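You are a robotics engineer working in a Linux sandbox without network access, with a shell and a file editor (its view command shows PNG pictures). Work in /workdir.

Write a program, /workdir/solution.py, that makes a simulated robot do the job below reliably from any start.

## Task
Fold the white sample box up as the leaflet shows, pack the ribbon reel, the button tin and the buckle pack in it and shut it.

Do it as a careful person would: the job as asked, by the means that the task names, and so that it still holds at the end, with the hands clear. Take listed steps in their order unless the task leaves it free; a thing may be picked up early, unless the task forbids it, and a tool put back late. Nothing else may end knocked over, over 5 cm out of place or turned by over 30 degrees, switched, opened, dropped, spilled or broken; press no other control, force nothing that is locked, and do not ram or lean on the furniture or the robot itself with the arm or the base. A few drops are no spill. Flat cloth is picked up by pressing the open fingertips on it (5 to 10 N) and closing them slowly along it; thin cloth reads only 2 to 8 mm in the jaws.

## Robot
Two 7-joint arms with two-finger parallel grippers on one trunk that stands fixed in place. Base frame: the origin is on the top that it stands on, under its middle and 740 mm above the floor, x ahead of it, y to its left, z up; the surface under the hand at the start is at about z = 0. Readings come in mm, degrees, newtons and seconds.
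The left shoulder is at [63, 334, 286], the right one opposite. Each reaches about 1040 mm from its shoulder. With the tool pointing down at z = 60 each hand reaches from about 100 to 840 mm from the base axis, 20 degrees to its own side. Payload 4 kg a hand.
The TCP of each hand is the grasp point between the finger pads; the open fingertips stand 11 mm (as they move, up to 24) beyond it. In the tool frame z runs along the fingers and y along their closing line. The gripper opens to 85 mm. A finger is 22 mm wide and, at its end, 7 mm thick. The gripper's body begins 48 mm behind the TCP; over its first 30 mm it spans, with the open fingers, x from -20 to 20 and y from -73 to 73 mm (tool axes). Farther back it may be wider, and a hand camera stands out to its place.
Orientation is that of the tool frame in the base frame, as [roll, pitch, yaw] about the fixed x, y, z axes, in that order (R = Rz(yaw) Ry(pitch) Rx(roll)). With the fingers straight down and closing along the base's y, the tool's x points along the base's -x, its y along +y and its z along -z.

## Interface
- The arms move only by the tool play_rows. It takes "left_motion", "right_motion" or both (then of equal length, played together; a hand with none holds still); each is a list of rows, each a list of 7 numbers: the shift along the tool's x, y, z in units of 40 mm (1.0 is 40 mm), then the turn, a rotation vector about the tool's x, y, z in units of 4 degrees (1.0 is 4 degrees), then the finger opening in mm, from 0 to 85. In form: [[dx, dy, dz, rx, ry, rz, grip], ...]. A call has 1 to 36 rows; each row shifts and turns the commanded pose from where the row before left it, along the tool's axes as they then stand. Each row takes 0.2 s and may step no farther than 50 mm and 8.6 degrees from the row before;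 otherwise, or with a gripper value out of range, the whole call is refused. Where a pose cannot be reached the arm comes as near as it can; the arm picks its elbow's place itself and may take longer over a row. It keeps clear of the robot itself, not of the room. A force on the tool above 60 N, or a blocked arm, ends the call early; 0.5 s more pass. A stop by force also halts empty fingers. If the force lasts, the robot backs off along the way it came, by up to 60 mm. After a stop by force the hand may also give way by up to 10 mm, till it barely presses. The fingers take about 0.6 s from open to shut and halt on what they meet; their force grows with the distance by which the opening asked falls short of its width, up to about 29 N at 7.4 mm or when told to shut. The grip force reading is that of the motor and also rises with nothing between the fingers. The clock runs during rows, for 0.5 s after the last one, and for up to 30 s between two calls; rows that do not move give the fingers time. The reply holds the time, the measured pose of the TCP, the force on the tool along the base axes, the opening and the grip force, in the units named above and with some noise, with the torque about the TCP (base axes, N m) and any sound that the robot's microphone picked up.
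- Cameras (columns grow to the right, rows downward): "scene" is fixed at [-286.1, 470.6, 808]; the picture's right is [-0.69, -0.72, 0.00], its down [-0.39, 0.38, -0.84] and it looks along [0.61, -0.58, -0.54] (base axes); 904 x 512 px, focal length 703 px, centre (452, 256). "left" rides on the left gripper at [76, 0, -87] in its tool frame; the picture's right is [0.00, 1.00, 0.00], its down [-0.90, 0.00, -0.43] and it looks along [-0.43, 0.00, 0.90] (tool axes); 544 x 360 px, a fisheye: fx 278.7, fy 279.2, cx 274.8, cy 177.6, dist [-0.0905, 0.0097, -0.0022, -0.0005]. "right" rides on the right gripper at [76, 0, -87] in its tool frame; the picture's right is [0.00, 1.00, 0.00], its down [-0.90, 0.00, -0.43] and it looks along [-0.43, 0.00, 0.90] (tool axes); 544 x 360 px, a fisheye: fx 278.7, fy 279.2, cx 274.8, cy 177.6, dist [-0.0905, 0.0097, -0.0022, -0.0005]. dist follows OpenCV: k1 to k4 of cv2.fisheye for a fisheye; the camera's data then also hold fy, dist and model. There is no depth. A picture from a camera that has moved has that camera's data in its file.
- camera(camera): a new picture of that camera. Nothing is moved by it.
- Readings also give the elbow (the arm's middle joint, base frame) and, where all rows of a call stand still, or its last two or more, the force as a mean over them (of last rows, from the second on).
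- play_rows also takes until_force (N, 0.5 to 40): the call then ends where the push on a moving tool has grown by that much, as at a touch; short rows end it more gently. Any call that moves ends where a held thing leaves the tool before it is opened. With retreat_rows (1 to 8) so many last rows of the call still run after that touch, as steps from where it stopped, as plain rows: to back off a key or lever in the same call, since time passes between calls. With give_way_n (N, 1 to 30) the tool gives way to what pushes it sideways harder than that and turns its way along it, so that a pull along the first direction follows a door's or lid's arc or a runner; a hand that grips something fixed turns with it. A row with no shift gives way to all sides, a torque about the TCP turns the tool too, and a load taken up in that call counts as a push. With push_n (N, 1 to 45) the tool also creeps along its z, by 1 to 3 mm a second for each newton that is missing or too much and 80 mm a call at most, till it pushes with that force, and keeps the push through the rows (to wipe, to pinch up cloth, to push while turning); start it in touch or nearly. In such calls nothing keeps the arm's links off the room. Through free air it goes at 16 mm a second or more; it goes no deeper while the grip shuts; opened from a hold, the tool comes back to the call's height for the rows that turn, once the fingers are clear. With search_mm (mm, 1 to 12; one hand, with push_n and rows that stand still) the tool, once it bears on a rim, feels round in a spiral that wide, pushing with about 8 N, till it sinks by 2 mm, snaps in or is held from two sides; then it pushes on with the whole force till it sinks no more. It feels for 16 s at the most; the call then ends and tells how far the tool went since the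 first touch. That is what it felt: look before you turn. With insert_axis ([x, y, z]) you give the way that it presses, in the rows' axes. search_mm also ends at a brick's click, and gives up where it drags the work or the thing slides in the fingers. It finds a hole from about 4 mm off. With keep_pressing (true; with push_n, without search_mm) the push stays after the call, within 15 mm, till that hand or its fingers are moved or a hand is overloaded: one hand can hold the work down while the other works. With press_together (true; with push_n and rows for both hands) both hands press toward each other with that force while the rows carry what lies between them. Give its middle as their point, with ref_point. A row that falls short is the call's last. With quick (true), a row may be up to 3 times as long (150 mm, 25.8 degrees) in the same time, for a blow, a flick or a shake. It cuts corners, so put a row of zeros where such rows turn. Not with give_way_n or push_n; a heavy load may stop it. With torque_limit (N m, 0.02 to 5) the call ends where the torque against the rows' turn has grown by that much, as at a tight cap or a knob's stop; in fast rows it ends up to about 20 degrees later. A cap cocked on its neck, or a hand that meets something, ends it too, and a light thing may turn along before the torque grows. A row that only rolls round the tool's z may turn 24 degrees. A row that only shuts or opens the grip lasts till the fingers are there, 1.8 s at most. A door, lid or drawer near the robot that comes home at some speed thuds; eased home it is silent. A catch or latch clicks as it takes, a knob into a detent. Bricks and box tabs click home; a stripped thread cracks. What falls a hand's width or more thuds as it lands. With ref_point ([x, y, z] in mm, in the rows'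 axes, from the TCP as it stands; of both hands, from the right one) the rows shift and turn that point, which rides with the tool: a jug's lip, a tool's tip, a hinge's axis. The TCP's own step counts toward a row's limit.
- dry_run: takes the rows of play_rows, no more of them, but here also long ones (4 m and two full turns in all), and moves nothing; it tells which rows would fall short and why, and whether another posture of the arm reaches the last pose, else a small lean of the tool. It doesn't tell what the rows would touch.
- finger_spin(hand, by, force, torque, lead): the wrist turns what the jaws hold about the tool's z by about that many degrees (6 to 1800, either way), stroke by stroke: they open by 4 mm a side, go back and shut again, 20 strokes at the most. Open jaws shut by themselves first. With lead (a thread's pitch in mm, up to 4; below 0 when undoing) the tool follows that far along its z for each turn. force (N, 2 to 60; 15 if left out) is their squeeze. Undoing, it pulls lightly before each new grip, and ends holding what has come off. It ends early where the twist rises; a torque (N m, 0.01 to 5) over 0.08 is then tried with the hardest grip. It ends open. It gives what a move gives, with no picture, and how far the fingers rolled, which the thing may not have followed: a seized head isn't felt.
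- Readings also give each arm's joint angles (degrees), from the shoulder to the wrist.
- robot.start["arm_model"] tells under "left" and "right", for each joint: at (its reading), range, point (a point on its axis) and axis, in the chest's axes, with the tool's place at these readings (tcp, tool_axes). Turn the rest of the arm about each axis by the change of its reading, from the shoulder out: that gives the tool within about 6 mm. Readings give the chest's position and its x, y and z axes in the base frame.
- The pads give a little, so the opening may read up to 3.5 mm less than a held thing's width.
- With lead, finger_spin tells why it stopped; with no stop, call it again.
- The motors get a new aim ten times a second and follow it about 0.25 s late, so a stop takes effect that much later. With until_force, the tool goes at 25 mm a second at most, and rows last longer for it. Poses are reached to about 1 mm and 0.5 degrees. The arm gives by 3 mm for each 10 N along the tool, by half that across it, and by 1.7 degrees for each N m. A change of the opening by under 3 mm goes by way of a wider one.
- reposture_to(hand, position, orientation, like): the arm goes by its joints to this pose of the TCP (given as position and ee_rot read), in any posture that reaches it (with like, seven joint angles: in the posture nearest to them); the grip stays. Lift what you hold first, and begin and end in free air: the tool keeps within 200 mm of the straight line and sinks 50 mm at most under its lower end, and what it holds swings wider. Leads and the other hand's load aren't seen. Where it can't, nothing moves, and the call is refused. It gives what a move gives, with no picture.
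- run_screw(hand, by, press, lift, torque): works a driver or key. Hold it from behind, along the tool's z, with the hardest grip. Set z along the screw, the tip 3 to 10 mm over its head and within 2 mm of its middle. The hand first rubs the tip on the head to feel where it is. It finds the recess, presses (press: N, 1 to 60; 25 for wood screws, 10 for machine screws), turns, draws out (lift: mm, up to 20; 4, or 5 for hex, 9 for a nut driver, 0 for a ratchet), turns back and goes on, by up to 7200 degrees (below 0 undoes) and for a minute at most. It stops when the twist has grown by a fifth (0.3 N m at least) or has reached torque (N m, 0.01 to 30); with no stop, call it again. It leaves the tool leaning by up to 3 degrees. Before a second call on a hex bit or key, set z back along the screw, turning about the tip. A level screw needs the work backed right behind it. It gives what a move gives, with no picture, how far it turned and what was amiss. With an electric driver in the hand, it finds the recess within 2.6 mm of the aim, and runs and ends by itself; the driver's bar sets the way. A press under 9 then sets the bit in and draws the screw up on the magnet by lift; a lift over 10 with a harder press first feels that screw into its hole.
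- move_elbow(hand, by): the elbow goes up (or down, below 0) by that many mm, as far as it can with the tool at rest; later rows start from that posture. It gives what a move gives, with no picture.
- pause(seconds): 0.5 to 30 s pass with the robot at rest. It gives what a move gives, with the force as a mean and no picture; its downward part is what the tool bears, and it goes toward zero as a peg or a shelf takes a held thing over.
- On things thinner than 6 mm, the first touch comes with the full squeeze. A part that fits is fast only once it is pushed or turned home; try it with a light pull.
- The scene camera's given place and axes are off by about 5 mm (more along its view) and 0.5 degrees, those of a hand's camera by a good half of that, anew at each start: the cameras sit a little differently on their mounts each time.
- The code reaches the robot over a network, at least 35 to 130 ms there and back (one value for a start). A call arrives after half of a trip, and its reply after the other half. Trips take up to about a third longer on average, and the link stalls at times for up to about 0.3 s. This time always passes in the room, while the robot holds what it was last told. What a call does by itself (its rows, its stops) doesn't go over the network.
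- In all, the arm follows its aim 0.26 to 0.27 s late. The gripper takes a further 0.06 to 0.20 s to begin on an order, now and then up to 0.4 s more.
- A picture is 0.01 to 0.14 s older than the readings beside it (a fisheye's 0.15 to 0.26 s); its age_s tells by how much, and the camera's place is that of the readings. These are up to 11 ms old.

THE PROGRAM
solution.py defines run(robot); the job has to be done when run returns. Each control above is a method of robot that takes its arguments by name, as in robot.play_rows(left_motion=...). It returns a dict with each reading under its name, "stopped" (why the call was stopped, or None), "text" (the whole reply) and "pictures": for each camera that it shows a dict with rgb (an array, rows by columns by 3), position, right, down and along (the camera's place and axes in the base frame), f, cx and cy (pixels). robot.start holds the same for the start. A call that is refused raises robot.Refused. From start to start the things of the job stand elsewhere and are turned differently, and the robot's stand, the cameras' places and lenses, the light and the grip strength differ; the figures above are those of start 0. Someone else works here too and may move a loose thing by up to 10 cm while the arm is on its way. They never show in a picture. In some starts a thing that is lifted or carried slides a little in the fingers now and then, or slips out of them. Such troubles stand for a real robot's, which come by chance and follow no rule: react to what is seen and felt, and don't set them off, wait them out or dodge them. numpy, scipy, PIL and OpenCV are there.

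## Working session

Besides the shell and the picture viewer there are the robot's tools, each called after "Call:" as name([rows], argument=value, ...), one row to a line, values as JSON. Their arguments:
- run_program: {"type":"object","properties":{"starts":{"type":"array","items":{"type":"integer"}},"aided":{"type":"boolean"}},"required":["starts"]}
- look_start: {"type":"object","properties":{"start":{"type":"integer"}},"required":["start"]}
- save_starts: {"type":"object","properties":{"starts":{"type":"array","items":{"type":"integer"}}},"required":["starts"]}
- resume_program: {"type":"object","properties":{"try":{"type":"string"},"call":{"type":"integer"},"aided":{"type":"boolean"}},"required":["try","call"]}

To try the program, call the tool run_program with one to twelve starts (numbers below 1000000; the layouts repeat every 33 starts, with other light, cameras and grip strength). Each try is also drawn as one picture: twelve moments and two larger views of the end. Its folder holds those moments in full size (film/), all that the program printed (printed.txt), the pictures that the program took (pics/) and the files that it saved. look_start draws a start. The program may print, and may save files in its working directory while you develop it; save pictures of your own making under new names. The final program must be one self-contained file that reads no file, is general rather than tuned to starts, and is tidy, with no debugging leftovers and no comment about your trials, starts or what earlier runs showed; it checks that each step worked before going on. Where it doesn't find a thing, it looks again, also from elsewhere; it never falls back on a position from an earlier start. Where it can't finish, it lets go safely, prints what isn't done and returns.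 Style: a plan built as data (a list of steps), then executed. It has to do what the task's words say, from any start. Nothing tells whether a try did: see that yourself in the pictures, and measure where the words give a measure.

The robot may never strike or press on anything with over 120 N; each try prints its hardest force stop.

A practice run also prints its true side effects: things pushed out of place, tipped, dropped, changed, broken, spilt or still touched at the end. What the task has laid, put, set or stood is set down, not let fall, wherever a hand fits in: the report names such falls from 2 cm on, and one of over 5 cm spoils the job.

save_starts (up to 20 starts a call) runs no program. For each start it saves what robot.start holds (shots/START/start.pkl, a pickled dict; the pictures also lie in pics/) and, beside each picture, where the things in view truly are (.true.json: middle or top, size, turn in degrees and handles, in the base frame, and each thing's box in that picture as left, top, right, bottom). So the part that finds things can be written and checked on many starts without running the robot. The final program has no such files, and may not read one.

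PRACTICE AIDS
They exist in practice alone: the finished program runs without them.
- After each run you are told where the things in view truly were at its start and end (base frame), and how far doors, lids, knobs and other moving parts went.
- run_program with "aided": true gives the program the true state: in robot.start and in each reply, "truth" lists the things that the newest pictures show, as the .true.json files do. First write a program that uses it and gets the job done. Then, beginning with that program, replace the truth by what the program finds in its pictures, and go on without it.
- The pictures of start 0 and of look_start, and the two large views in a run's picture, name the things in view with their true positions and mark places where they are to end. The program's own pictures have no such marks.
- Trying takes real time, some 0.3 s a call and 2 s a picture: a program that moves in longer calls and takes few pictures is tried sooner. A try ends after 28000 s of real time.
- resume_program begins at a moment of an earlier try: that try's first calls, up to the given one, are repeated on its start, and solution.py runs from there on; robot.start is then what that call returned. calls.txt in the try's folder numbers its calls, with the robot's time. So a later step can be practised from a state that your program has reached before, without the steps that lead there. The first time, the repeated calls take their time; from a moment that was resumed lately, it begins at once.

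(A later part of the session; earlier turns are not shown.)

Call:
run_program(starts=[303,306,307,311,313,314,317,319,328,329,330,332])

```text
start 303: the program ran to its end; ended at 823 s after 573 calls; force stops 0; side effects: none; picture: runs/104_start303/film.png
truly, at the start (base frame, mm): white sample box middle [327.0, 454.0, 2.0], turned 103.0 degrees; ribbon reel middle [534.0, 698.0, 19.0], turned -124.0 degrees; white sample box inside top [326.0, 454.0, 3.0], turned 103.0 degrees; button tin middle [604.0, 650.0, 18.0], turned -124.0 degrees; buckle pack middle [685.0, 595.0, 18.0], turned -124.0 degrees; white sample box right front ear middle [409.0, 599.0, 2.0], turned to -0.0 degrees (shut 90.0, open 0.0); white sample box inner wall middle [492.0, 493.0, 2.0], turned to -0.0 degrees (shut 90.0, open 0.0); white sample box wall top middle [465.0, 486.0, 2.0], turned to -0.0 degrees (shut 90.0, open 0.0); white sample box front wall middle [437.0, 480.0, 2.0], turned to -0.0 degrees (shut 90.0, open 0.0); trimmings board middle [612.0, 645.0, 5.0], turned -124.0 degrees; white sample box right side middle [299.0, 573.0, 2.0], turned to 0.0 degrees (shut 90.0, open 0.0); sample box leaflet middle [531.0, 201.0, 133.0], turned -137.0 degrees; white sample box left front ear middle [465.0, 361.0, 2.0], turned to -0.0 degrees (shut 90.0, open 0.0); white sample box left side middle [355.0, 335.0, 2.0], turned to -0.0 degrees (shut 90.0, open 0.0); white sample box right back ear middle [191.0, 547.0, 2.0], turned to 0.0 degrees (shut 90.0, open 0.0); white sample box back wall middle [218.0, 428.0, 2.0], turned to -0.0 degrees (shut 90.0, open 0.0)
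truly, at the end (base frame, mm): white sample box middle [266.0, 297.0, 2.0], turned -28.0 degrees; white sample box back wall middle [308.0, 374.0, 27.0], turned to 87.7 degrees (shut 90.0, open 0.0); white sample box lid middle [270.0, 304.0, 49.0], turned to 94.6 degrees (shut 90.0, open 0.0); white sample box left lid wing middle [190.0, 344.0, 29.0], turned to 98.0 degrees (shut 90.0, open 0.0); white sample box left side middle [181.0, 343.0, 27.0], turned to 90.1 degrees (shut 90.0, open 0.0); white sample box right lid wing middle [347.0, 259.0, 29.0], turned to 97.1 degrees (shut 90.0, open 0.0); white sample box right side middle [351.0, 252.0, 27.0], turned to 90.4 degrees (shut 90.0, open 0.0); white sample box wall top middle [227.0, 224.0, 52.0], turned to 92.9 degrees (shut 90.0, open 0.0); sample box leaflet middle [531.0, 201.0, 133.0], turned -137.0 degrees; white sample box lid flap middle [230.0, 231.0, 25.0], turned to 85.1 degrees (shut 90.0, open 0.0); white sample box inner wall middle [228.0, 227.0, 27.0], turned to 86.3 degrees (shut 90.0, open 0.0); white sample box front wall middle [225.0, 221.0, 27.0], turned to 89.5 degrees (shut 90.0, open 0.0); trimmings board middle [612.0, 645.0, 5.0], turned -124.0 degrees
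truly, parts that move: white sample box right front ear turns from 90 (shut) to 0 (open) degrees: -0 at the start, -75.5 to 141.4 on the way, 89.6 at the end; white sample box inner wall turns from 90 (shut) to 0 (open) degrees: -0 at the start, -1.6 to 108.7 on the way, 86.3 at the end; white sample box wall top turns from 90 (shut) to 0 (open) degrees: -0 at the start, -0 to 97.6 on the way, 92.9 at the end; white sample box front wall turns from 90 (shut) to 0 (open) degrees: -0 at the start, -0.1 to 92.4 on the way, 89.5 at the end; white sample box right side turns from 90 (shut) to 0 (open) degrees: 0 at the start, 0 to 160.1 on the way, 90.4 at the end; white sample box left front ear turns from 90 (shut) to 0 (open) degrees: -0 at the start, -71.5 to 142.2 on the way, 89.6 at the end; white sample box left side turns from 90 (shut) to 0 (open) degrees: -0 at the start, -0 to 158.8 on the way, 90.1 at the end; white sample box right back ear turns from 90 (shut) to 0 (open) degrees: 0 at the start, -75.4 to 153.2 on the way, 89.5 at the end
The box is folded, packed and shut.

start 306: the program ran to its end; ended at 1030 s after 655 calls; force stops 0; side effects: none; picture: runs/104_start306/film.png
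truly, at the start (base frame, mm): white sample box middle [162.0, -148.0, 2.0], turned -165.0 degrees; ribbon reel middle [256.0, 178.0, 19.0], turned 105.0 degrees; white sample box inside top [163.0, -149.0, 3.0], turned -165.0 degrees; button tin middle [174.0, 156.0, 18.0], turned 105.0 degrees; buckle pack middle [79.0, 131.0, 18.0], turned 105.0 degrees; sample box leaflet middle [522.0, -162.0, 133.0], turned -110.0 degrees; white sample box left back ear middle [310.0, -223.0, 2.0], turned to 0.0 degrees (shut 90.0, open 0.0); white sample box left side middle [280.0, -115.0, 2.0], turned to 0.0 degrees (shut 90.0, open 0.0); teal t-shirt middle [528.0, 304.0, 36.0]; sample basket middle [520.0, 300.0, 30.0], turned -90.0 degrees; white sample box left lid wing middle [329.0, -332.0, 2.0], turned to 0.0 degrees (shut 90.0, open 0.0); white sample box left front ear middle [250.0, -7.0, 2.0], turned to -0.0 degrees (shut 90.0, open 0.0); white sample box back wall middle [192.0, -256.0, 2.0], turned to -0.0 degrees (shut 90.0, open 0.0); white sample box lid middle [220.0, -359.0, 2.0], turned to 0.0 degrees (shut 90.0, open 0.0); trimmings board middle [164.0, 154.0, 5.0], turned 105.0 degrees; white sample box front wall middle [132.0, -39.0, 2.0], turned to -0.0 degrees (shut 90.0, open 0.0)
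truly, at the end (base frame, mm): white sample box middle [293.0, -428.0, 2.0], turned 171.0 degrees; white sample box back wall middle [280.0, -515.0, 27.0], turned to 87.7 degrees (shut 90.0, open 0.0); white sample box lid middle [292.0, -435.0, 49.0], turned to 94.6 degrees (shut 90.0, open 0.0); white sample box left side middle [389.0, -443.0, 27.0], turned to 90.1 degrees (shut 90.0, open 0.0); white sample box wall top middle [306.0, -346.0, 53.0], turned to 89.2 degrees (shut 90.0, open 0.0); white sample box right lid wing middle [205.0, -419.0, 30.0], turned to 99.1 degrees (shut 90.0, open 0.0); white sample box right side middle [198.0, -414.0, 27.0], turned to 90.2 degrees (shut 90.0, open 0.0); white sample box inner wall middle [305.0, -350.0, 28.0], turned to 90.0 degrees (shut 90.0, open 0.0); sample box leaflet middle [522.0, -162.0, 133.0], turned -110.0 degrees; white sample box front wall middle [306.0, -343.0, 27.0], turned to 89.4 degrees (shut 90.0, open 0.0); checked neckerchief middle [542.0, -719.0, 21.0]
truly, parts that move: white sample box left back ear turns from 90 (shut) to 0 (open) degrees: 0 at the start, -77.1 to 153.9 on the way, 89.5 at the end; white sample box left side turns from 90 (shut) to 0 (open) degrees: 0 at the start, 0 to 160.5 on the way, 90.1 at the end; white sample box left lid wing turns from 90 (shut) to 0 (open) degrees: 0 at the start, 0 to 166.7 on the way, 96.6 at the end; white sample box left front ear turns from 90 (shut) to 0 (open) degrees: -0 at the start, -77.1 to 142.6 on the way, 89.6 at the end; white sample box back wall turns from 90 (shut) to 0 (open) degrees: -0 at the start, -0.5 to 90.5 on the way, 87.7 at the end; white sample box lid turns from 90 (shut) to 0 (open) degrees: 0 at the start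, -0.5 to 94.6 on the way, 94.6 at the end; white sample box front wall turns from 90 (shut) to 0 (open) degrees: -0 at the start, -0.1 to 91.7 on the way, 89.4 at the end; white sample box wall top turns from 90 (shut) to 0 (open) degrees: -0 at the start, -0 to 97.7 on the way, 89.2 at the end
The box is folded, packed and shut.

start 307: the program ran to its end; ended at 968 s after 630 calls; force stops 0; side effects: none; picture: runs/104_start307/film.png
truly, at the start (base frame, mm): white sample box middle [124.0, 124.0, 2.0], turned 118.0 degrees; ribbon reel middle [327.0, 297.0, 19.0], turned 23.0 degrees; white sample box inside top [122.0, 124.0, 3.0], turned 118.0 degrees; button tin middle [294.0, 375.0, 18.0], turned 23.0 degrees; buckle pack middle [255.0, 465.0, 18.0], turned 23.0 degrees; sample box leaflet middle [380.0, -96.0, 133.0], turned -147.0 degrees; white sample box left front ear middle [280.0, 69.0, 2.0], turned to -0.0 degrees (shut 90.0, open 0.0); white sample box left side middle [181.0, 16.0, 2.0], turned to 0.0 degrees (shut 90.0, open 0.0); white sample box inner wall middle [274.0, 204.0, 2.0], turned to -0.0 degrees (shut 90.0, open 0.0); white sample box wall top middle [248.0, 190.0, 2.0], turned to -0.0 degrees (shut 90.0, open 0.0); white sample box front wall middle [223.0, 177.0, 2.0], turned to -0.0 degrees (shut 90.0, open 0.0); trimmings board middle [290.0, 384.0, 5.0], turned 23.0 degrees; white sample box left back ear middle [82.0, -36.0, 2.0], turned to 0.0 degrees (shut 90.0, open 0.0); teal t-shirt middle [659.0, 195.0, 36.0]; sample basket middle [651.0, 198.0, 30.0], turned -135.0 degrees; white sample box right front ear middle [166.0, 285.0, 2.0], turned to -0.0 degrees (shut 90.0, open 0.0)
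truly, at the end (base frame, mm): white sample box middle [-45.0, -149.0, 2.0], turned 76.0 degrees; white sample box back wall middle [-130.0, -127.0, 27.0], turned to 87.7 degrees (shut 90.0, open 0.0); white sample box lid middle [-52.0, -147.0, 49.0], turned to 94.6 degrees (shut 90.0, open 0.0); white sample box left side middle [-69.0, -242.0, 27.0], turned to 90.4 degrees (shut 90.0, open 0.0); white sample box wall top middle [36.0, -170.0, 52.0], turned to 92.2 degrees (shut 90.0, open 0.0); white sample box right side middle [-21.0, -55.0, 27.0], turned to 90.1 degrees (shut 90.0, open 0.0); white sample box lid flap middle [28.0, -168.0, 25.0], turned to 85.0 degrees (shut 90.0, open 0.0); white sample box inner wall middle [32.0, -169.0, 27.0], turned to 87.1 degrees (shut 90.0, open 0.0); white sample box front wall middle [39.0, -170.0, 27.0], turned to 89.5 degrees (shut 90.0, open 0.0); sample box leaflet middle [380.0, -96.0, 133.0], turned -147.0 degrees
truly, parts that move: white sample box left front ear turns from 90 (shut) to 0 (open) degrees: -0 at the start, -76.7 to 142.3 on the way, 89.6 at the end; white sample box left side turns from 90 (shut) to 0 (open) degrees: 0 at the start, 0 to 160.4 on the way, 90.4 at the end; white sample box inner wall turns from 90 (shut) to 0 (open) degrees: -0 at the start, -0 to 108.9 on the way, 87.1 at the end; white sample box wall top turns from 90 (shut) to 0 (open) degrees: -0 at the start, -0 to 97.8 on the way, 92.2 at the end; white sample box front wall turns from 90 (shut) to 0 (open) degrees: -0 at the start, -0 to 91.8 on the way, 89.5 at the end; white sample box left back ear turns from 90 (shut) to 0 (open) degrees: 0 at the start, -76.7 to 156.3 on the way, 89.5 at the end; white sample box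 right front ear turns from 90 (shut) to 0 (open) degrees: -0 at the start, -65.9 to 142.7 on the way, 89.6 at the end; white sample box back wall turns from 90 (shut) to 0 (open) degrees: -0 at the start, -0.3 to 90.5 on the way, 87.7 at the end
The box is folded, packed and shut.

start 311: the program ran to its end; ended at 1296 s after 819 calls; force stops 0; side effects: none; picture: runs/104_start311/film.png
truly, at the start (base frame, mm): white sample box middle [40.0, -162.0, 2.0], turned 5.0 degrees; ribbon reel middle [202.0, -506.0, 19.0], turned 158.0 degrees; white sample box inside top [40.0, -161.0, 3.0], turned 5.0 degrees; button tin middle [170.0, -585.0, 18.0], turned 158.0 degrees; buckle pack middle [133.0, -676.0, 18.0], turned 158.0 degrees; trimmings board middle [166.0, -594.0, 5.0], turned 158.0 degrees; white sample box right back ear middle [152.0, -40.0, 2.0], turned to 0.0 degrees (shut 90.0, open 0.0); white sample box right side middle [162.0, -152.0, 2.0], turned to 0.0 degrees (shut 90.0, open 0.0); white sample box right lid wing middle [132.0, 69.0, 2.0], turned to 0.0 degrees (shut 90.0, open 0.0); white sample box right front ear middle [172.0, -264.0, 2.0], turned to -0.0 degrees (shut 90.0, open 0.0); white sample box back wall middle [30.0, -50.0, 2.0], turned to -0.0 degrees (shut 90.0, open 0.0); teal t-shirt middle [-278.0, -654.0, 36.0]
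truly, at the end (base frame, mm): white sample box middle [14.0, 160.0, 2.0], turned -99.0 degrees; white sample box wall top middle [-68.0, 173.0, 53.0], turned to 88.8 degrees (shut 90.0, open 0.0); white sample box lid middle [21.0, 159.0, 49.0], turned to 94.6 degrees (shut 90.0, open 0.0); white sample box front wall middle [-72.0, 173.0, 27.0], turned to 89.4 degrees (shut 90.0, open 0.0); white sample box inner wall middle [-65.0, 172.0, 28.0], turned to 90.4 degrees (shut 90.0, open 0.0); white sample box back wall middle [101.0, 147.0, 27.0], turned to 87.7 degrees (shut 90.0, open 0.0); white sample box lid flap middle [-60.0, 171.0, 25.0], turned to 85.1 degrees (shut 90.0, open 0.0); white sample box right side middle [0.0, 64.0, 27.0], turned to 89.9 degrees (shut 90.0, open 0.0); white sample box left lid wing middle [32.0, 248.0, 29.0], turned to 97.5 degrees (shut 90.0, open 0.0); white sample box left side middle [29.0, 255.0, 27.0], turned to 90.0 degrees (shut 90.0, open 0.0)
truly, parts that move: white sample box right back ear turns from 90 (shut) to 0 (open) degrees: 0 at the start, -75.2 to 150.7 on the way, 89.5 at the end; white sample box right side turns from 90 (shut) to 0 (open) degrees: 0 at the start, 0 to 160 on the way, 89.9 at the end; white sample box right lid wing turns from 90 (shut) to 0 (open) degrees: 0 at the start, -0.1 to 168.1 on the way, 98 at the end; white sample box right front ear turns from 90 (shut) to 0 (open) degrees: -0 at the start, -75.3 to 147.5 on the way, 89.6 at the end; white sample box back wall turns from 90 (shut) to 0 (open) degrees: -0 at the start, -0.8 to 90.5 on the way, 87.7 at the end; white sample box inner wall turns from 90 (shut) to 0 (open) degrees: -0 at the start, -1.6 to 108.8 on the way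, 90.4 at the end; white sample box wall top turns from 90 (shut) to 0 (open) degrees: -0 at the start, -0 to 96.9 on the way, 88.8 at the end; white sample box front wall turns from 90 (shut) to 0 (open) degrees: -0 at the start, -0.1 to 90.8 on the way, 89.4 at the end
The box is folded, packed and shut.

start 313: the program did not end by itself; ended at 31 s after 17 calls; force stops 0; side effects: none; picture: runs/104_start313/film.png
truly, at the start (base frame, mm): white sample box middle [106.0, 165.0, 2.0], turned -10.0 degrees; ribbon reel middle [234.0, -118.0, 19.0], turned 99.0 degrees; white sample box inside top [107.0, 167.0, 3.0], turned -10.0 degrees; button tin middle [150.0, -132.0, 18.0], turned 99.0 degrees; buckle pack middle [53.0, -147.0, 18.0], turned 99.0 degrees; white sample box right back ear middle [246.0, 254.0, 2.0], turned to 0.0 degrees (shut 90.0, open 0.0); white sample box right lid wing middle [255.0, 365.0, 2.0], turned to 0.0 degrees (shut 90.0, open 0.0); white sample box right side middle [227.0, 144.0, 2.0], turned to 0.0 degrees (shut 90.0, open 0.0); white sample box right front ear middle [207.0, 34.0, 2.0], turned to -0.0 degrees (shut 90.0, open 0.0); trimmings board middle [140.0, -133.0, 5.0], turned 99.0 degrees
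truly, at the end (base frame, mm): white sample box middle [106.0, 165.0, 2.0], turned -10.0 degrees; ribbon reel middle [234.0, -118.0, 19.0], turned 99.0 degrees; white sample box inside top [107.0, 167.0, 3.0], turned -10.0 degrees; button tin middle [150.0, -132.0, 18.0], turned 99.0 degrees; buckle pack middle [53.0, -147.0, 18.0], turned 99.0 degrees
truly, parts that move: white sample box right back ear turns from 90 (shut) to 0 (open) degrees: 0 at the start, 0 to 0 on the way, 0 at the end; white sample box right lid wing turns from 90 (shut) to 0 (open) degrees: 0 at the start, 0 to 0 on the way, 0 at the end; white sample box right side turns from 90 (shut) to 0 (open) degrees: 0 at the start, 0 to 0 on the way, 0 at the end; white sample box right front ear turns from 90 (shut) to 0 (open) degrees: -0 at the start, -0 to -0 on the way, -0 at the end

start 314: the program ran to its end; ended at 770 s after 524 calls; force stops 0; side effects: none; picture: runs/104_start314/film.png
truly, at the start (base frame, mm): white sample box middle [267.0, -305.0, 2.0], turned 11.0 degrees; ribbon reel middle [283.0, -792.0, 19.0], turned 32.0 degrees; white sample box inside top [266.0, -304.0, 3.0], turned 11.0 degrees; button tin middle [238.0, -720.0, 18.0], turned 32.0 degrees; buckle pack middle [186.0, -637.0, 18.0], turned 32.0 degrees; white sample box right lid wing middle [335.0, -66.0, 2.0], turned to 0.0 degrees (shut 90.0, open 0.0); white sample box right back ear middle [366.0, -173.0, 2.0], turned to 0.0 degrees (shut 90.0, open 0.0); trimmings board middle [233.0, -712.0, 5.0], turned 32.0 degrees; teal t-shirt middle [-128.0, -804.0, 36.0]; sample basket middle [-120.0, -800.0, 30.0], turned 90.0 degrees; white sample box right side middle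 [387.0, -283.0, 2.0], turned to 0.0 degrees (shut 90.0, open 0.0); white sample box lid middle [226.0, -90.0, 2.0], turned to 0.0 degrees (shut 90.0, open 0.0); white sample box left front ear middle [168.0, -439.0, 2.0], turned to -0.0 degrees (shut 90.0, open 0.0); white sample box back wall middle [246.0, -195.0, 2.0], turned to -0.0 degrees (shut 90.0, open 0.0); white sample box lid flap middle [207.0, 11.0, 2.0], turned to 0.0 degrees (shut 90.0, open 0.0)
truly, at the end (base frame, mm): white sample box middle [328.0, 13.0, 2.0], turned 8.0 degrees; white sample box wall top middle [340.0, -70.0, 52.0], turned to 93.3 degrees (shut 90.0, open 0.0); white sample box front wall middle [340.0, -73.0, 27.0], turned to 89.5 degrees (shut 90.0, open 0.0); white sample box inner wall middle [339.0, -66.0, 27.0], turned to 85.9 degrees (shut 90.0, open 0.0); white sample box lid flap middle [338.0, -62.0, 25.0], turned to 85.1 degrees (shut 90.0, open 0.0); white sample box lid middle [327.0, 20.0, 49.0], turned to 94.6 degrees (shut 90.0, open 0.0); white sample box right side middle [423.0, 27.0, 27.0], turned to 90.3 degrees (shut 90.0, open 0.0); white sample box left side middle [232.0, -1.0, 27.0], turned to 90.4 degrees (shut 90.0, open 0.0); white sample box back wall middle [315.0, 100.0, 27.0], turned to 87.7 degrees (shut 90.0, open 0.0)
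truly, parts that move: white sample box right lid wing turns from 90 (shut) to 0 (open) degrees: 0 at the start, 0 to 169.1 on the way, 98.1 at the end; white sample box right back ear turns from 90 (shut) to 0 (open) degrees: 0 at the start, -75.3 to 156.4 on the way, 89.5 at the end; white sample box right side turns from 90 (shut) to 0 (open) degrees: 0 at the start, 0 to 160 on the way, 90.3 at the end; white sample box lid turns from 90 (shut) to 0 (open) degrees: 0 at the start, -1.5 to 94.6 on the way, 94.6 at the end; white sample box left front ear turns from 90 (shut) to 0 (open) degrees: -0 at the start, -77.3 to 144.6 on the way, 89.6 at the end; white sample box back wall turns from 90 (shut) to 0 (open) degrees: -0 at the start, -0.2 to 90.5 on the way, 87.7 at the end; white sample box lid flap turns from 90 (shut) to 0 (open) degrees: 0 at the start, 0 to 113.9 on the way, 85.1 at the end; white sample box left lid wing turns from 90 (shut) to 0 (open) degrees: 0 at the start, 0 to 170.7 on the way, 99.3 at the end
The box is folded, packed and shut.

start 317: the program ran to its end; ended at 771 s after 540 calls; force stops 0; side effects: none; picture: runs/104_start317/film.png
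truly, at the start (base frame, mm): white sample box middle [322.0, 443.0, 2.0], turned 119.0 degrees; ribbon reel middle [510.0, 713.0, 19.0], turned -150.0 degrees; white sample box inside top [321.0, 442.0, 3.0], turned 119.0 degrees; button tin middle [552.0, 639.0, 18.0], turned -150.0 degrees; buckle pack middle [600.0, 554.0, 18.0], turned -150.0 degrees; white sample box inner wall middle [471.0, 524.0, 2.0], turned to -0.0 degrees (shut 90.0, open 0.0); trimmings board middle [557.0, 631.0, 5.0], turned -150.0 degrees; white sample box wall top middle [447.0, 510.0, 2.0], turned to -0.0 degrees (shut 90.0, open 0.0); white sample box front wall middle [421.0, 496.0, 2.0], turned to -0.0 degrees (shut 90.0, open 0.0); white sample box right front ear middle [363.0, 604.0, 2.0], turned to -0.0 degrees (shut 90.0, open 0.0); sample box leaflet middle [547.0, 159.0, 133.0], turned -120.0 degrees; white sample box left front ear middle [480.0, 389.0, 2.0], turned to -0.0 degrees (shut 90.0, open 0.0); white sample box right side middle [264.0, 550.0, 2.0], turned to 0.0 degrees (shut 90.0, open 0.0); white sample box left side middle [381.0, 335.0, 2.0], turned to 0.0 degrees (shut 90.0, open 0.0); white sample box back wall middle [224.0, 389.0, 2.0], turned to -0.0 degrees (shut 90.0, open 0.0); white sample box left back ear middle [282.0, 282.0, 2.0], turned to 0.0 degrees (shut 90.0, open 0.0)
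truly, at the end (base frame, mm): white sample box middle [306.0, 265.0, 2.0], turned -20.0 degrees; white sample box back wall middle [337.0, 347.0, 27.0], turned to 87.7 degrees (shut 90.0, open 0.0); white sample box lid middle [309.0, 272.0, 49.0], turned to 94.6 degrees (shut 90.0, open 0.0); white sample box right side middle [397.0, 232.0, 27.0], turned to 90.2 degrees (shut 90.0, open 0.0); white sample box left side middle [216.0, 299.0, 27.0], turned to 90.1 degrees (shut 90.0, open 0.0); white sample box wall top middle [277.0, 187.0, 52.0], turned to 92.6 degrees (shut 90.0, open 0.0); white sample box lid flap middle [280.0, 195.0, 25.0], turned to 85.1 degrees (shut 90.0, open 0.0); white sample box inner wall middle [279.0, 190.0, 27.0], turned to 86.5 degrees (shut 90.0, open 0.0); white sample box front wall middle [276.0, 184.0, 27.0], turned to 89.5 degrees (shut 90.0, open 0.0); sample box leaflet middle [547.0, 159.0, 133.0], turned -120.0 degrees; trimmings board middle [557.0, 631.0, 5.0], turned -150.0 degrees
truly, parts that move: white sample box inner wall turns from 90 (shut) to 0 (open) degrees: -0 at the start, -1.6 to 108.5 on the way, 86.5 at the end; white sample box wall top turns from 90 (shut) to 0 (open) degrees: -0 at the start, -0 to 97.3 on the way, 92.6 at the end; white sample box front wall turns from 90 (shut) to 0 (open) degrees: -0 at the start, -0 to 91.3 on the way, 89.5 at the end; white sample box right front ear turns from 90 (shut) to 0 (open) degrees: -0 at the start, -77.4 to 142.6 on the way, 89.6 at the end; white sample box left front ear turns from 90 (shut) to 0 (open) degrees: -0 at the start, -73.3 to 147.3 on the way, 89.6 at the end; white sample box right side turns from 90 (shut) to 0 (open) degrees: 0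 at the start, 0 to 160.6 on the way, 90.2 at the end; white sample box left side turns from 90 (shut) to 0 (open) degrees: 0 at the start, 0 to 159.4 on the way, 90.1 at the end; white sample box back wall turns from 90 (shut) to 0 (open) degrees: -0 at the start, -0.6 to 90.5 on the way, 87.7 at the end
The box is folded, packed and shut.

start 319: the program ran to its end; ended at 1057 s after 641 calls; force stops 0; side effects: none; picture: runs/104_start319/film.png
truly, at the start (base frame, mm): white sample box middle [120.0, 161.0, 2.0], turned 176.0 degrees; ribbon reel middle [213.0, 630.0, 19.0], turned -165.0 degrees; white sample box inside top [120.0, 159.0, 3.0], turned 176.0 degrees; button tin middle [235.0, 547.0, 18.0], turned -165.0 degrees; buckle pack middle [261.0, 453.0, 18.0], turned -165.0 degrees; teal t-shirt middle [528.0, 604.0, 36.0]; sample basket middle [520.0, 600.0, 30.0], turned -90.0 degrees; sample box leaflet middle [502.0, 124.0, 133.0], turned -110.0 degrees; trimmings board middle [238.0, 538.0, 5.0], turned -165.0 degrees; white sample box left back ear middle [235.0, 42.0, 2.0], turned to 0.0 degrees (shut 90.0, open 0.0); white sample box left side middle [242.0, 154.0, 2.0], turned to 0.0 degrees (shut 90.0, open 0.0); white sample box left lid wing middle [218.0, -68.0, 2.0], turned to 0.0 degrees (shut 90.0, open 0.0); white sample box left front ear middle [249.0, 266.0, 2.0], turned to -0.0 degrees (shut 90.0, open 0.0); white sample box back wall middle [113.0, 49.0, 2.0], turned to -0.0 degrees (shut 90.0, open 0.0); white sample box lid middle [107.0, -58.0, 2.0], turned to 0.0 degrees (shut 90.0, open 0.0)
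truly, at the end (base frame, mm): white sample box back wall middle [231.0, -39.0, 27.0], turned to 87.7 degrees (shut 90.0, open 0.0); white sample box lid middle [220.0, -119.0, 49.0], turned to 94.6 degrees (shut 90.0, open 0.0); white sample box wall top middle [208.0, -209.0, 52.0], turned to 93.6 degrees (shut 90.0, open 0.0); white sample box right side middle [315.0, -139.0, 27.0], turned to 89.9 degrees (shut 90.0, open 0.0); white sample box right lid wing middle [308.0, -134.0, 29.0], turned to 97.8 degrees (shut 90.0, open 0.0); white sample box front wall middle [208.0, -212.0, 27.0], turned to 89.5 degrees (shut 90.0, open 0.0); white sample box inner wall middle [208.0, -205.0, 27.0], turned to 85.5 degrees (shut 90.0, open 0.0); white sample box lid flap middle [209.0, -201.0, 25.0], turned to 85.1 degrees (shut 90.0, open 0.0); white sample box left lid wing middle [131.0, -110.0, 29.0], turned to 97.5 degrees (shut 90.0, open 0.0); white sample box left side middle [124.0, -113.0, 27.0], turned to 89.9 degrees (shut 90.0, open 0.0); sample box leaflet middle [502.0, 124.0, 133.0], turned -110.0 degrees; checked neckerchief middle [542.0, -419.0, 21.0]
truly, parts that move: white sample box left back ear turns from 90 (shut) to 0 (open) degrees: 0 at the start, -75.8 to 152.7 on the way, 89.5 at the end; white sample box left side turns from 90 (shut) to 0 (open) degrees: 0 at the start, 0 to 160.2 on the way, 89.9 at the end; white sample box left lid wing turns from 90 (shut) to 0 (open) degrees: 0 at the start, 0 to 167 on the way, 97.5 at the end; white sample box left front ear turns from 90 (shut) to 0 (open) degrees: -0 at the start, -75.9 to 147.5 on the way, 89.6 at the end; white sample box back wall turns from 90 (shut) to 0 (open) degrees: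 -0 at the start, -1.2 to 90.5 on the way, 87.7 at the end; white sample box lid turns from 90 (shut) to 0 (open) degrees: 0 at the start, -1.6 to 94.6 on the way, 94.6 at the end; white sample box front wall turns from 90 (shut) to 0 (open) degrees: -0 at the start, -0 to 90.9 on the way, 89.5 at the end; white sample box wall top turns from 90 (shut) to 0 (open) degrees: -0 at the start, -0 to 96.5 on the way, 93.6 at the end
The box is folded, packed and shut.

start 328: the program ran to its end; ended at 1131 s after 747 calls; force stops 0; side effects: none; picture: runs/104_start328/film.png
truly, at the start (base frame, mm): white sample box middle [111.0, 131.0, 2.0], turned 128.0 degrees; ribbon reel middle [461.0, 431.0, 19.0], turned 110.0 degrees; white sample box inside top [110.0, 130.0, 3.0], turned 128.0 degrees; button tin middle [381.0, 402.0, 18.0], turned 110.0 degrees; buckle pack middle [289.0, 368.0, 18.0], turned 110.0 degrees; sample box leaflet middle [339.0, -110.0, 133.0], turned -130.0 degrees; white sample box left front ear middle [275.0, 105.0, 2.0], turned to -0.0 degrees (shut 90.0, open 0.0); trimmings board middle [372.0, 398.0, 5.0], turned 110.0 degrees; white sample box left side middle [187.0, 35.0, 2.0], turned to 0.0 degrees (shut 90.0, open 0.0); white sample box inner wall middle [244.0, 236.0, 2.0], turned to -0.0 degrees (shut 90.0, open 0.0); white sample box wall top middle [222.0, 219.0, 2.0], turned to -0.0 degrees (shut 90.0, open 0.0); white sample box front wall middle [199.0, 201.0, 2.0], turned to -0.0 degrees (shut 90.0, open 0.0); teal t-shirt middle [659.0, 195.0, 36.0]; white sample box left back ear middle [99.0, -34.0, 2.0], turned to 0.0 degrees (shut 90.0, open 0.0); sample basket middle [651.0, 198.0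, 30.0], turned -135.0 degrees
truly, at the end (base frame, mm): white sample box middle [-26.0, -158.0, 2.0], turned 69.0 degrees; white sample box right side middle [9.0, -68.0, 27.0], turned to 89.5 degrees (shut 90.0, open 0.0); white sample box wall top middle [52.0, -189.0, 53.0], turned to 90.5 degrees (shut 90.0, open 0.0); sample box leaflet middle [339.0, -110.0, 133.0], turned -130.0 degrees; white sample box lid middle [-31.0, -156.0, 49.0], turned to 93.3 degrees (shut 90.0, open 0.0); white sample box inner wall middle [49.0, -187.0, 27.0], turned to 88.7 degrees (shut 90.0, open 0.0); white sample box front wall middle [55.0, -190.0, 27.0], turned to 89.4 degrees (shut 90.0, open 0.0); white sample box lid flap middle [45.0, -186.0, 25.0], turned to 86.7 degrees (shut 90.0, open 0.0); white sample box back wall middle [-107.0, -127.0, 27.0], turned to 89.0 degrees (shut 90.0, open 0.0); white sample box left lid wing middle [-61.0, -240.0, 30.0], turned to 99.5 degrees (shut 90.0, open 0.0); white sample box left side middle [-61.0, -248.0, 27.0], turned to 89.9 degrees (shut 90.0, open 0.0)
truly, parts that move: white sample box left front ear turns from 90 (shut) to 0 (open) degrees: -0 at the start, -74.9 to 146.2 on the way, 89.6 at the end; white sample box left side turns from 90 (shut) to 0 (open) degrees: 0 at the start, 0 to 159.9 on the way, 89.9 at the end; white sample box inner wall turns from 90 (shut) to 0 (open) degrees: -0 at the start, -0.3 to 109 on the way, 88.7 at the end; white sample box wall top turns from 90 (shut) to 0 (open) degrees: -0 at the start, -0 to 96.8 on the way, 90.5 at the end; white sample box front wall turns from 90 (shut) to 0 (open) degrees: -0 at the start, -0 to 91.3 on the way, 89.4 at the end; white sample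 box left back ear turns from 90 (shut) to 0 (open) degrees: 0 at the start, -74.9 to 151.1 on the way, 89.5 at the end; white sample box back wall turns from 90 (shut) to 0 (open) degrees: -0 at the start, -0.7 to 90.5 on the way, 89 at the end; white sample box right side turns from 90 (shut) to 0 (open) degrees: 0 at the start, 0 to 147.3 on the way, 89.5 at the end
The box is folded, packed and shut.

start 329: the program ran to its end; ended at 742 s after 511 calls; force stops 0; side effects: none; picture: runs/104_start329/film.png
truly, at the start (base frame, mm): white sample box middle [577.0, -276.0, 2.0], turned 34.0 degrees; ribbon reel middle [805.0, -451.0, 19.0], turned 130.0 degrees; white sample box inside top [576.0, -274.0, 3.0], turned 34.0 degrees; button tin middle [740.0, -506.0, 18.0], turned 130.0 degrees; buckle pack middle [666.0, -570.0, 18.0], turned 130.0 degrees; sample box leaflet middle [315.0, -514.0, 133.0], turned 146.0 degrees; white sample box right lid wing middle [547.0, -29.0, 2.0], turned to 0.0 degrees (shut 90.0, open 0.0); white sample box left front ear middle [537.0, -437.0, 2.0], turned to -0.0 degrees (shut 90.0, open 0.0); white sample box lid middle [455.0, -93.0, 2.0], turned to -0.0 degrees (shut 90.0, open 0.0); white sample box right back ear middle [617.0, -115.0, 2.0], turned to 0.0 degrees (shut 90.0, open 0.0); white sample box lid flap middle [399.0, -8.0, 2.0], turned to 0.0 degrees (shut 90.0, open 0.0); white sample box back wall middle [515.0, -182.0, 2.0], turned to -0.0 degrees (shut 90.0, open 0.0); teal t-shirt middle [549.0, -871.0, 36.0]; white sample box left side middle [475.0, -343.0, 2.0], turned to 0.0 degrees (shut 90.0, open 0.0); sample basket middle [552.0, -863.0, 30.0], turned 135.0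 degrees; white sample box left lid wing middle [360.0, -152.0, 2.0], turned to 0.0 degrees (shut 90.0, open 0.0)
truly, at the end (base frame, mm): white sample box middle [419.0, -132.0, 2.0], turned -141.0 degrees; white sample box wall top middle [366.0, -68.0, 52.0], turned to 92.9 degrees (shut 90.0, open 0.0); white sample box left back ear middle [524.0, -154.0, 27.0], turned to 89.5 degrees (shut 90.0, open 0.0); white sample box front wall middle [364.0, -65.0, 27.0], turned to 89.5 degrees (shut 90.0, open 0.0); white sample box inner wall middle [368.0, -71.0, 27.0], turned to 86.3 degrees (shut 90.0, open 0.0); white sample box lid flap middle [371.0, -74.0, 25.0], turned to 85.1 degrees (shut 90.0, open 0.0); white sample box back wall middle [474.0, -200.0, 27.0], turned to 87.7 degrees (shut 90.0, open 0.0); white sample box left side middle [494.0, -71.0, 27.0], turned to 89.8 degrees (shut 90.0, open 0.0); white sample box left lid wing middle [491.0, -79.0, 29.0], turned to 96.9 degrees (shut 90.0, open 0.0); white sample box lid middle [423.0, -138.0, 49.0], turned to 94.6 degrees (shut 90.0, open 0.0); white sample box right side middle [344.0, -193.0, 27.0], turned to 89.8 degrees (shut 90.0, open 0.0); trimmings board middle [733.0, -513.0, 5.0], turned 130.0 degrees; sample box leaflet middle [315.0, -514.0, 133.0], turned 146.0 degrees
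truly, parts that move: white sample box right lid wing turns from 90 (shut) to 0 (open) degrees: 0 at the start, 0 to 169.5 on the way, 98.4 at the end; white sample box left front ear turns from 90 (shut) to 0 (open) degrees: -0 at the start, -74.5 to 147.9 on the way, 89.6 at the end; white sample box lid turns from 90 (shut) to 0 (open) degrees: -0 at the start, -0.5 to 94.6 on the way, 94.6 at the end; white sample box right back ear turns from 90 (shut) to 0 (open) degrees: 0 at the start, -75.9 to 157.5 on the way, 89.5 at the end; white sample box lid flap turns from 90 (shut) to 0 (open) degrees: 0 at the start, 0 to 114.7 on the way, 85.1 at the end; white sample box back wall turns from 90 (shut) to 0 (open) degrees: -0 at the start, -0.2 to 90.6 on the way, 87.7 at the end; white sample box left side turns from 90 (shut) to 0 (open) degrees: 0 at the start, 0 to 159.7 on the way, 89.8 at the end; white sample box left lid wing turns from 90 (shut) to 0 (open) degrees: 0 at the start, 0 to 167.2 on the way, 96.9 at the end
The box is folded, packed and shut.

start 330: the program ran to its end; ended at 937 s after 626 calls; force stops 0; side effects: none; picture: runs/104_start330/film.png
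truly, at the start (base frame, mm): white sample box middle [461.0, -267.0, 2.0], turned 12.0 degrees; ribbon reel middle [793.0, -621.0, 19.0], turned 43.0 degrees; white sample box inside top [461.0, -265.0, 3.0], turned 12.0 degrees; button tin middle [734.0, -560.0, 18.0], turned 43.0 degrees; buckle pack middle [667.0, -488.0, 18.0], turned 43.0 degrees; white sample box lid middle [416.0, -52.0, 2.0], turned to -0.0 degrees (shut 90.0, open 0.0); white sample box left lid wing middle [306.0, -72.0, 2.0], turned to 0.0 degrees (shut 90.0, open 0.0); white sample box lid flap middle [395.0, 48.0, 2.0], turned to 0.0 degrees (shut 90.0, open 0.0); white sample box back wall middle [438.0, -157.0, 2.0], turned to -0.0 degrees (shut 90.0, open 0.0); white sample box left back ear middle [319.0, -183.0, 2.0], turned to 0.0 degrees (shut 90.0, open 0.0); white sample box right lid wing middle [525.0, -26.0, 2.0], turned to 0.0 degrees (shut 90.0, open 0.0); sample box leaflet middle [281.0, -534.0, 133.0], turned 152.0 degrees; white sample box right back ear middle [558.0, -132.0, 2.0], turned to 0.0 degrees (shut 90.0, open 0.0); white sample box left side middle [342.0, -292.0, 2.0], turned to 0.0 degrees (shut 90.0, open 0.0); white sample box right side middle [581.0, -242.0, 2.0], turned to 0.0 degrees (shut 90.0, open 0.0); white sample box inner wall middle [497.0, -433.0, 2.0], turned to -0.0 degrees (shut 90.0, open 0.0)
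truly, at the end (base frame, mm): white sample box right lid wing middle [546.0, -111.0, 29.0], turned to 98.0 degrees (shut 90.0, open 0.0); white sample box right side middle [554.0, -107.0, 27.0], turned to 89.8 degrees (shut 90.0, open 0.0); white sample box lid middle [497.0, -185.0, 49.0], turned to 94.6 degrees (shut 90.0, open 0.0); white sample box back wall middle [428.0, -143.0, 27.0], turned to 87.7 degrees (shut 90.0, open 0.0); white sample box wall top middle [574.0, -233.0, 53.0], turned to 85.8 degrees (shut 90.0, open 0.0); white sample box lid flap middle [567.0, -229.0, 25.0], turned to 85.1 degrees (shut 90.0, open 0.0); white sample box inner wall middle [571.0, -231.0, 28.0], turned to 93.4 degrees (shut 90.0, open 0.0); white sample box front wall middle [577.0, -235.0, 27.0], turned to 89.5 degrees (shut 90.0, open 0.0); white sample box left side middle [452.0, -271.0, 27.0], turned to 89.8 degrees (shut 90.0, open 0.0)
truly, parts that move: white sample box lid turns from 90 (shut) to 0 (open) degrees: -0 at the start, -1.6 to 94.6 on the way, 94.6 at the end; white sample box left lid wing turns from 90 (shut) to 0 (open) degrees: 0 at the start, 0 to 171.8 on the way, 99.7 at the end; white sample box lid flap turns from 90 (shut) to 0 (open) degrees: 0 at the start, 0 to 111.3 on the way, 85.1 at the end; white sample box back wall turns from 90 (shut) to 0 (open) degrees: -0 at the start, -0.2 to 90.5 on the way, 87.7 at the end; white sample box left back ear turns from 90 (shut) to 0 (open) degrees: 0 at the start, -73.4 to 151.6 on the way, 89.5 at the end; white sample box right lid wing turns from 90 (shut) to 0 (open) degrees: 0 at the start, 0 to 168.3 on the way, 98 at the end; white sample box right back ear turns from 90 (shut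) to 0 (open) degrees: 0 at the start, -73.5 to 155.1 on the way, 89.5 at the end; white sample box left side turns from 90 (shut) to 0 (open) degrees: 0 at the start, 0 to 159.4 on the way, 89.8 at the end
The box is folded, packed and shut.

start 332: the program ran to its end; ended at 869 s after 582 calls; force stops 0; side effects: none; picture: runs/104_start332/film.png
truly, at the start (base frame, mm): white sample box middle [184.0, 99.0, 2.0], turned -10.0 degrees; ribbon reel middle [252.0, -173.0, 19.0], turned 81.0 degrees; white sample box inside top [184.0, 101.0, 3.0], turned -10.0 degrees; button tin middle [168.0, -160.0, 18.0], turned 81.0 degrees; buckle pack middle [72.0, -145.0, 18.0], turned 81.0 degrees; white sample box right side middle [305.0, 78.0, 2.0], turned to 0.0 degrees (shut 90.0, open 0.0); white sample box right back ear middle [324.0, 189.0, 2.0], turned to 0.0 degrees (shut 90.0, open 0.0); white sample box right front ear middle [285.0, -32.0, 2.0], turned to -0.0 degrees (shut 90.0, open 0.0); white sample box right lid wing middle [333.0, 299.0, 2.0], turned to 0.0 degrees (shut 90.0, open 0.0); white sample box back wall middle [203.0, 210.0, 2.0], turned to -0.0 degrees (shut 90.0, open 0.0); white sample box front wall middle [165.0, -11.0, 2.0], turned to -0.0 degrees (shut 90.0, open 0.0); white sample box lid middle [222.0, 315.0, 2.0], turned to 0.0 degrees (shut 90.0, open 0.0); trimmings board middle [159.0, -158.0, 5.0], turned 81.0 degrees; white sample box wall top middle [160.0, -40.0, 2.0], turned to -0.0 degrees (shut 90.0, open 0.0); white sample box inner wall middle [155.0, -68.0, 2.0], turned to -0.0 degrees (shut 90.0, open 0.0)
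truly, at the end (base frame, mm): white sample box middle [222.0, 74.0, 2.0], turned -15.0 degrees; white sample box right lid wing middle [310.0, 55.0, 29.0], turned to 98.1 degrees (shut 90.0, open 0.0); white sample box right side middle [315.0, 49.0, 27.0], turned to 89.9 degrees (shut 90.0, open 0.0); white sample box lid middle [224.0, 81.0, 49.0], turned to 94.6 degrees (shut 90.0, open 0.0); white sample box back wall middle [245.0, 159.0, 27.0], turned to 87.7 degrees (shut 90.0, open 0.0); white sample box wall top middle [201.0, -7.0, 53.0], turned to 87.8 degrees (shut 90.0, open 0.0); white sample box lid flap middle [203.0, 1.0, 25.0], turned to 85.2 degrees (shut 90.0, open 0.0); white sample box inner wall middle [202.0, -3.0, 28.0], turned to 91.4 degrees (shut 90.0, open 0.0); white sample box front wall middle [200.0, -10.0, 27.0], turned to 89.4 degrees (shut 90.0, open 0.0); white sample box left side middle [129.0, 99.0, 27.0], turned to 90.1 degrees (shut 90.0, open 0.0); trimmings board middle [159.0, -158.0, 5.0], turned 81.0 degrees
truly, parts that move: white sample box right side turns from 90 (shut) to 0 (open) degrees: 0 at the start, 0 to 159.7 on the way, 89.9 at the end; white sample box right back ear turns from 90 (shut) to 0 (open) degrees: 0 at the start, -74.2 to 156 on the way, 89.5 at the end; white sample box right front ear turns from 90 (shut) to 0 (open) degrees: -0 at the start, -74.2 to 147.1 on the way, 89.8 at the end; white sample box right lid wing turns from 90 (shut) to 0 (open) degrees: 0 at the start, 0 to 168.6 on the way, 98.1 at the end; white sample box back wall turns from 90 (shut) to 0 (open) degrees: -0 at the start, -0.9 to 90.6 on the way, 87.7 at the end; white sample box front wall turns from 90 (shut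) to 0 (open) degrees: -0 at the start, -0.1 to 90.8 on the way, 89.4 at the end; white sample box lid turns from 90 (shut) to 0 (open) degrees: 0 at the start, -1.6 to 94.6 on the way, 94.6 at the end; white sample box wall top turns from 90 (shut) to 0 (open) degrees: -0 at the start, -0 to 96.9 on the way, 87.8 at the end
The box is folded, packed and shut.
```

```bash
cd /workdir; ls -la --time-style=full-iso runs/104_start313 runs/104_start313/pics; cat runs/104_start313/printed.txt; cat runs/104_start313/calls.txt | cut -c1-120; for n in 303 306 307 311 313 314 317; do stat -c '%y %n' runs/104_start$n/calls.txt; done; free -m; cat /sys/fs/cgroup/memory.max /sys/fs/cgroup/memory.events /sys/fs/cgroup/memory.peak 2>/dev/null; dmesg 2>/dev/null | tail -5; head -22 runs/104_start332/calls.txt | cut -c1-80
```

```text
runs/104_start313:
total 1360
drwxr-xr-x   4 agent agent    4096 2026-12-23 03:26:36.827027469 +0000 .
drwxr-xr-x 275 agent agent   12288 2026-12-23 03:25:31.747024358 +0000 ..
-rw-r--r--   1 agent agent     313 1970-01-01 00:00:00.000000000 +0000 calls.txt
drwxr-xr-x   2 agent agent    4096 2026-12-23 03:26:36.815027468 +0000 film
-rw-r--r--   1 agent agent 1249600 1970-01-01 00:00:00.000000000 +0000 film.png
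drwxr-xr-x   2 agent agent    4096 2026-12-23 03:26:17.999741793 +0000 pics
-rw-r--r--   1 agent agent       0 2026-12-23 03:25:27.023416252 +0000 printed.txt
-rw-r--r--   1 agent agent  106562 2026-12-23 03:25:26.680395581 +0000 solution.py

runs/104_start313/pics:
total 3300
drwxr-xr-x 2 agent agent   4096 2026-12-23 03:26:17.999741793 +0000 .
drwxr-xr-x 4 agent agent   4096 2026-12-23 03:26:36.827027469 +0000 ..
-rw-r--r-- 1 agent agent    270 1970-01-01 00:00:00.000000000 +0000 000_left.json
-rw-r--r-- 1 agent agent 245223 1970-01-01 00:00:00.000000000 +0000 000_left.png
-rw-r--r-- 1 agent agent    269 1970-01-01 00:00:00.000000000 +0000 000_right.json
-rw-r--r-- 1 agent agent 235758 1970-01-01 00:00:00.000000000 +0000 000_right.png
-rw-r--r-- 1 agent agent    194 1970-01-01 00:00:00.000000000 +0000 000_scene.json
-rw-r--r-- 1 agent agent 627326 1970-01-01 00:00:00.000000000 +0000 000_scene.png
-rw-r--r-- 1 agent agent    269 1970-01-01 00:00:00.000000000 +0000 007_left.json
-rw-r--r-- 1 agent agent 264746 1970-01-01 00:00:00.000000000 +0000 007_left.png
-rw-r--r-- 1 agent agent    276 1970-01-01 00:00:00.000000000 +0000 010_left.json
-rw-r--r-- 1 agent agent 245752 1970-01-01 00:00:00.000000000 +0000 010_left.png
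-rw-r--r-- 1 agent agent    271 1970-01-01 00:00:00.000000000 +0000 012_left.json
-rw-r--r-- 1 agent agent 269116 1970-01-01 00:00:00.000000000 +0000 012_left.png
-rw-r--r-- 1 agent agent    275 1970-01-01 00:00:00.000000000 +0000 015_right.json
-rw-r--r-- 1 agent agent 262458 1970-01-01 00:00:00.000000000 +0000 015_right.png
-rw-r--r-- 1 agent agent    278 1970-01-01 00:00:00.000000000 +0000 017_right.json
-rw-r--r-- 1 agent agent 267052 1970-01-01 00:00:00.000000000 +0000 017_right.png
-rw-r--r-- 1 agent agent    274 1970-01-01 00:00:00.000000000 +0000 020_right.json
-rw-r--r-- 1 agent agent 257970 1970-01-01 00:00:00.000000000 +0000 020_right.png
-rw-r--r-- 1 agent agent    193 1970-01-01 00:00:00.000000000 +0000 021_scene.json
-rw-r--r-- 1 agent agent 635231 1970-01-01 00:00:00.000000000 +0000 021_scene.png
1 4.4 s play_rows
2 7.8 s reposture_to
3 8.6 s play_rows
4 11.1 s reposture_to
5 11.9 s play_rows
6 12.4 s camera
7 16.1 s play_rows
8 16.6 s camera
9 20.3 s play_rows
10 20.8 s camera
11 21.6 s play_rows
12 22.1 s camera
13 26.0 s play_rows
14 26.5 s camera
15 30.1 s play_rows
16 30.6 s camera
17 31.1 s camera
1970-01-01 00:00:00.000000000 +0000 runs/104_start303/calls.txt
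1970-01-01 00:00:00.000000000 +0000 runs/104_start306/calls.txt
1970-01-01 00:00:00.000000000 +0000 runs/104_start307/calls.txt
1970-01-01 00:00:00.000000000 +0000 runs/104_start311/calls.txt
1970-01-01 00:00:00.000000000 +0000 runs/104_start313/calls.txt
1970-01-01 00:00:00.000000000 +0000 runs/104_start314/calls.txt
1970-01-01 00:00:00.000000000 +0000 runs/104_start317/calls.txt
               total        used        free      shared  buff/cache   available
Mem:            3984         400        3511          13         334        3584
Swap:              0           0           0
1 4.2 s play_rows
2 6.3 s reposture_to
3 7.5 s play_rows
4 11.7 s reposture_to
5 12.5 s play_rows
6 13.1 s camera
7 16.8 s play_rows
8 17.3 s camera
9 21.3 s play_rows
10 21.8 s camera
11 22.6 s play_rows
12 23.1 s camera
13 26.7 s play_rows
14 27.1 s camera
15 31.0 s play_rows
16 31.4 s camera
17 31.9 s camera
18 39.4 s play_rows
19 42.6 s play_rows
20 45.8 s play_rows
21 47.2 s move_elbow
22 47.7 s camera
```

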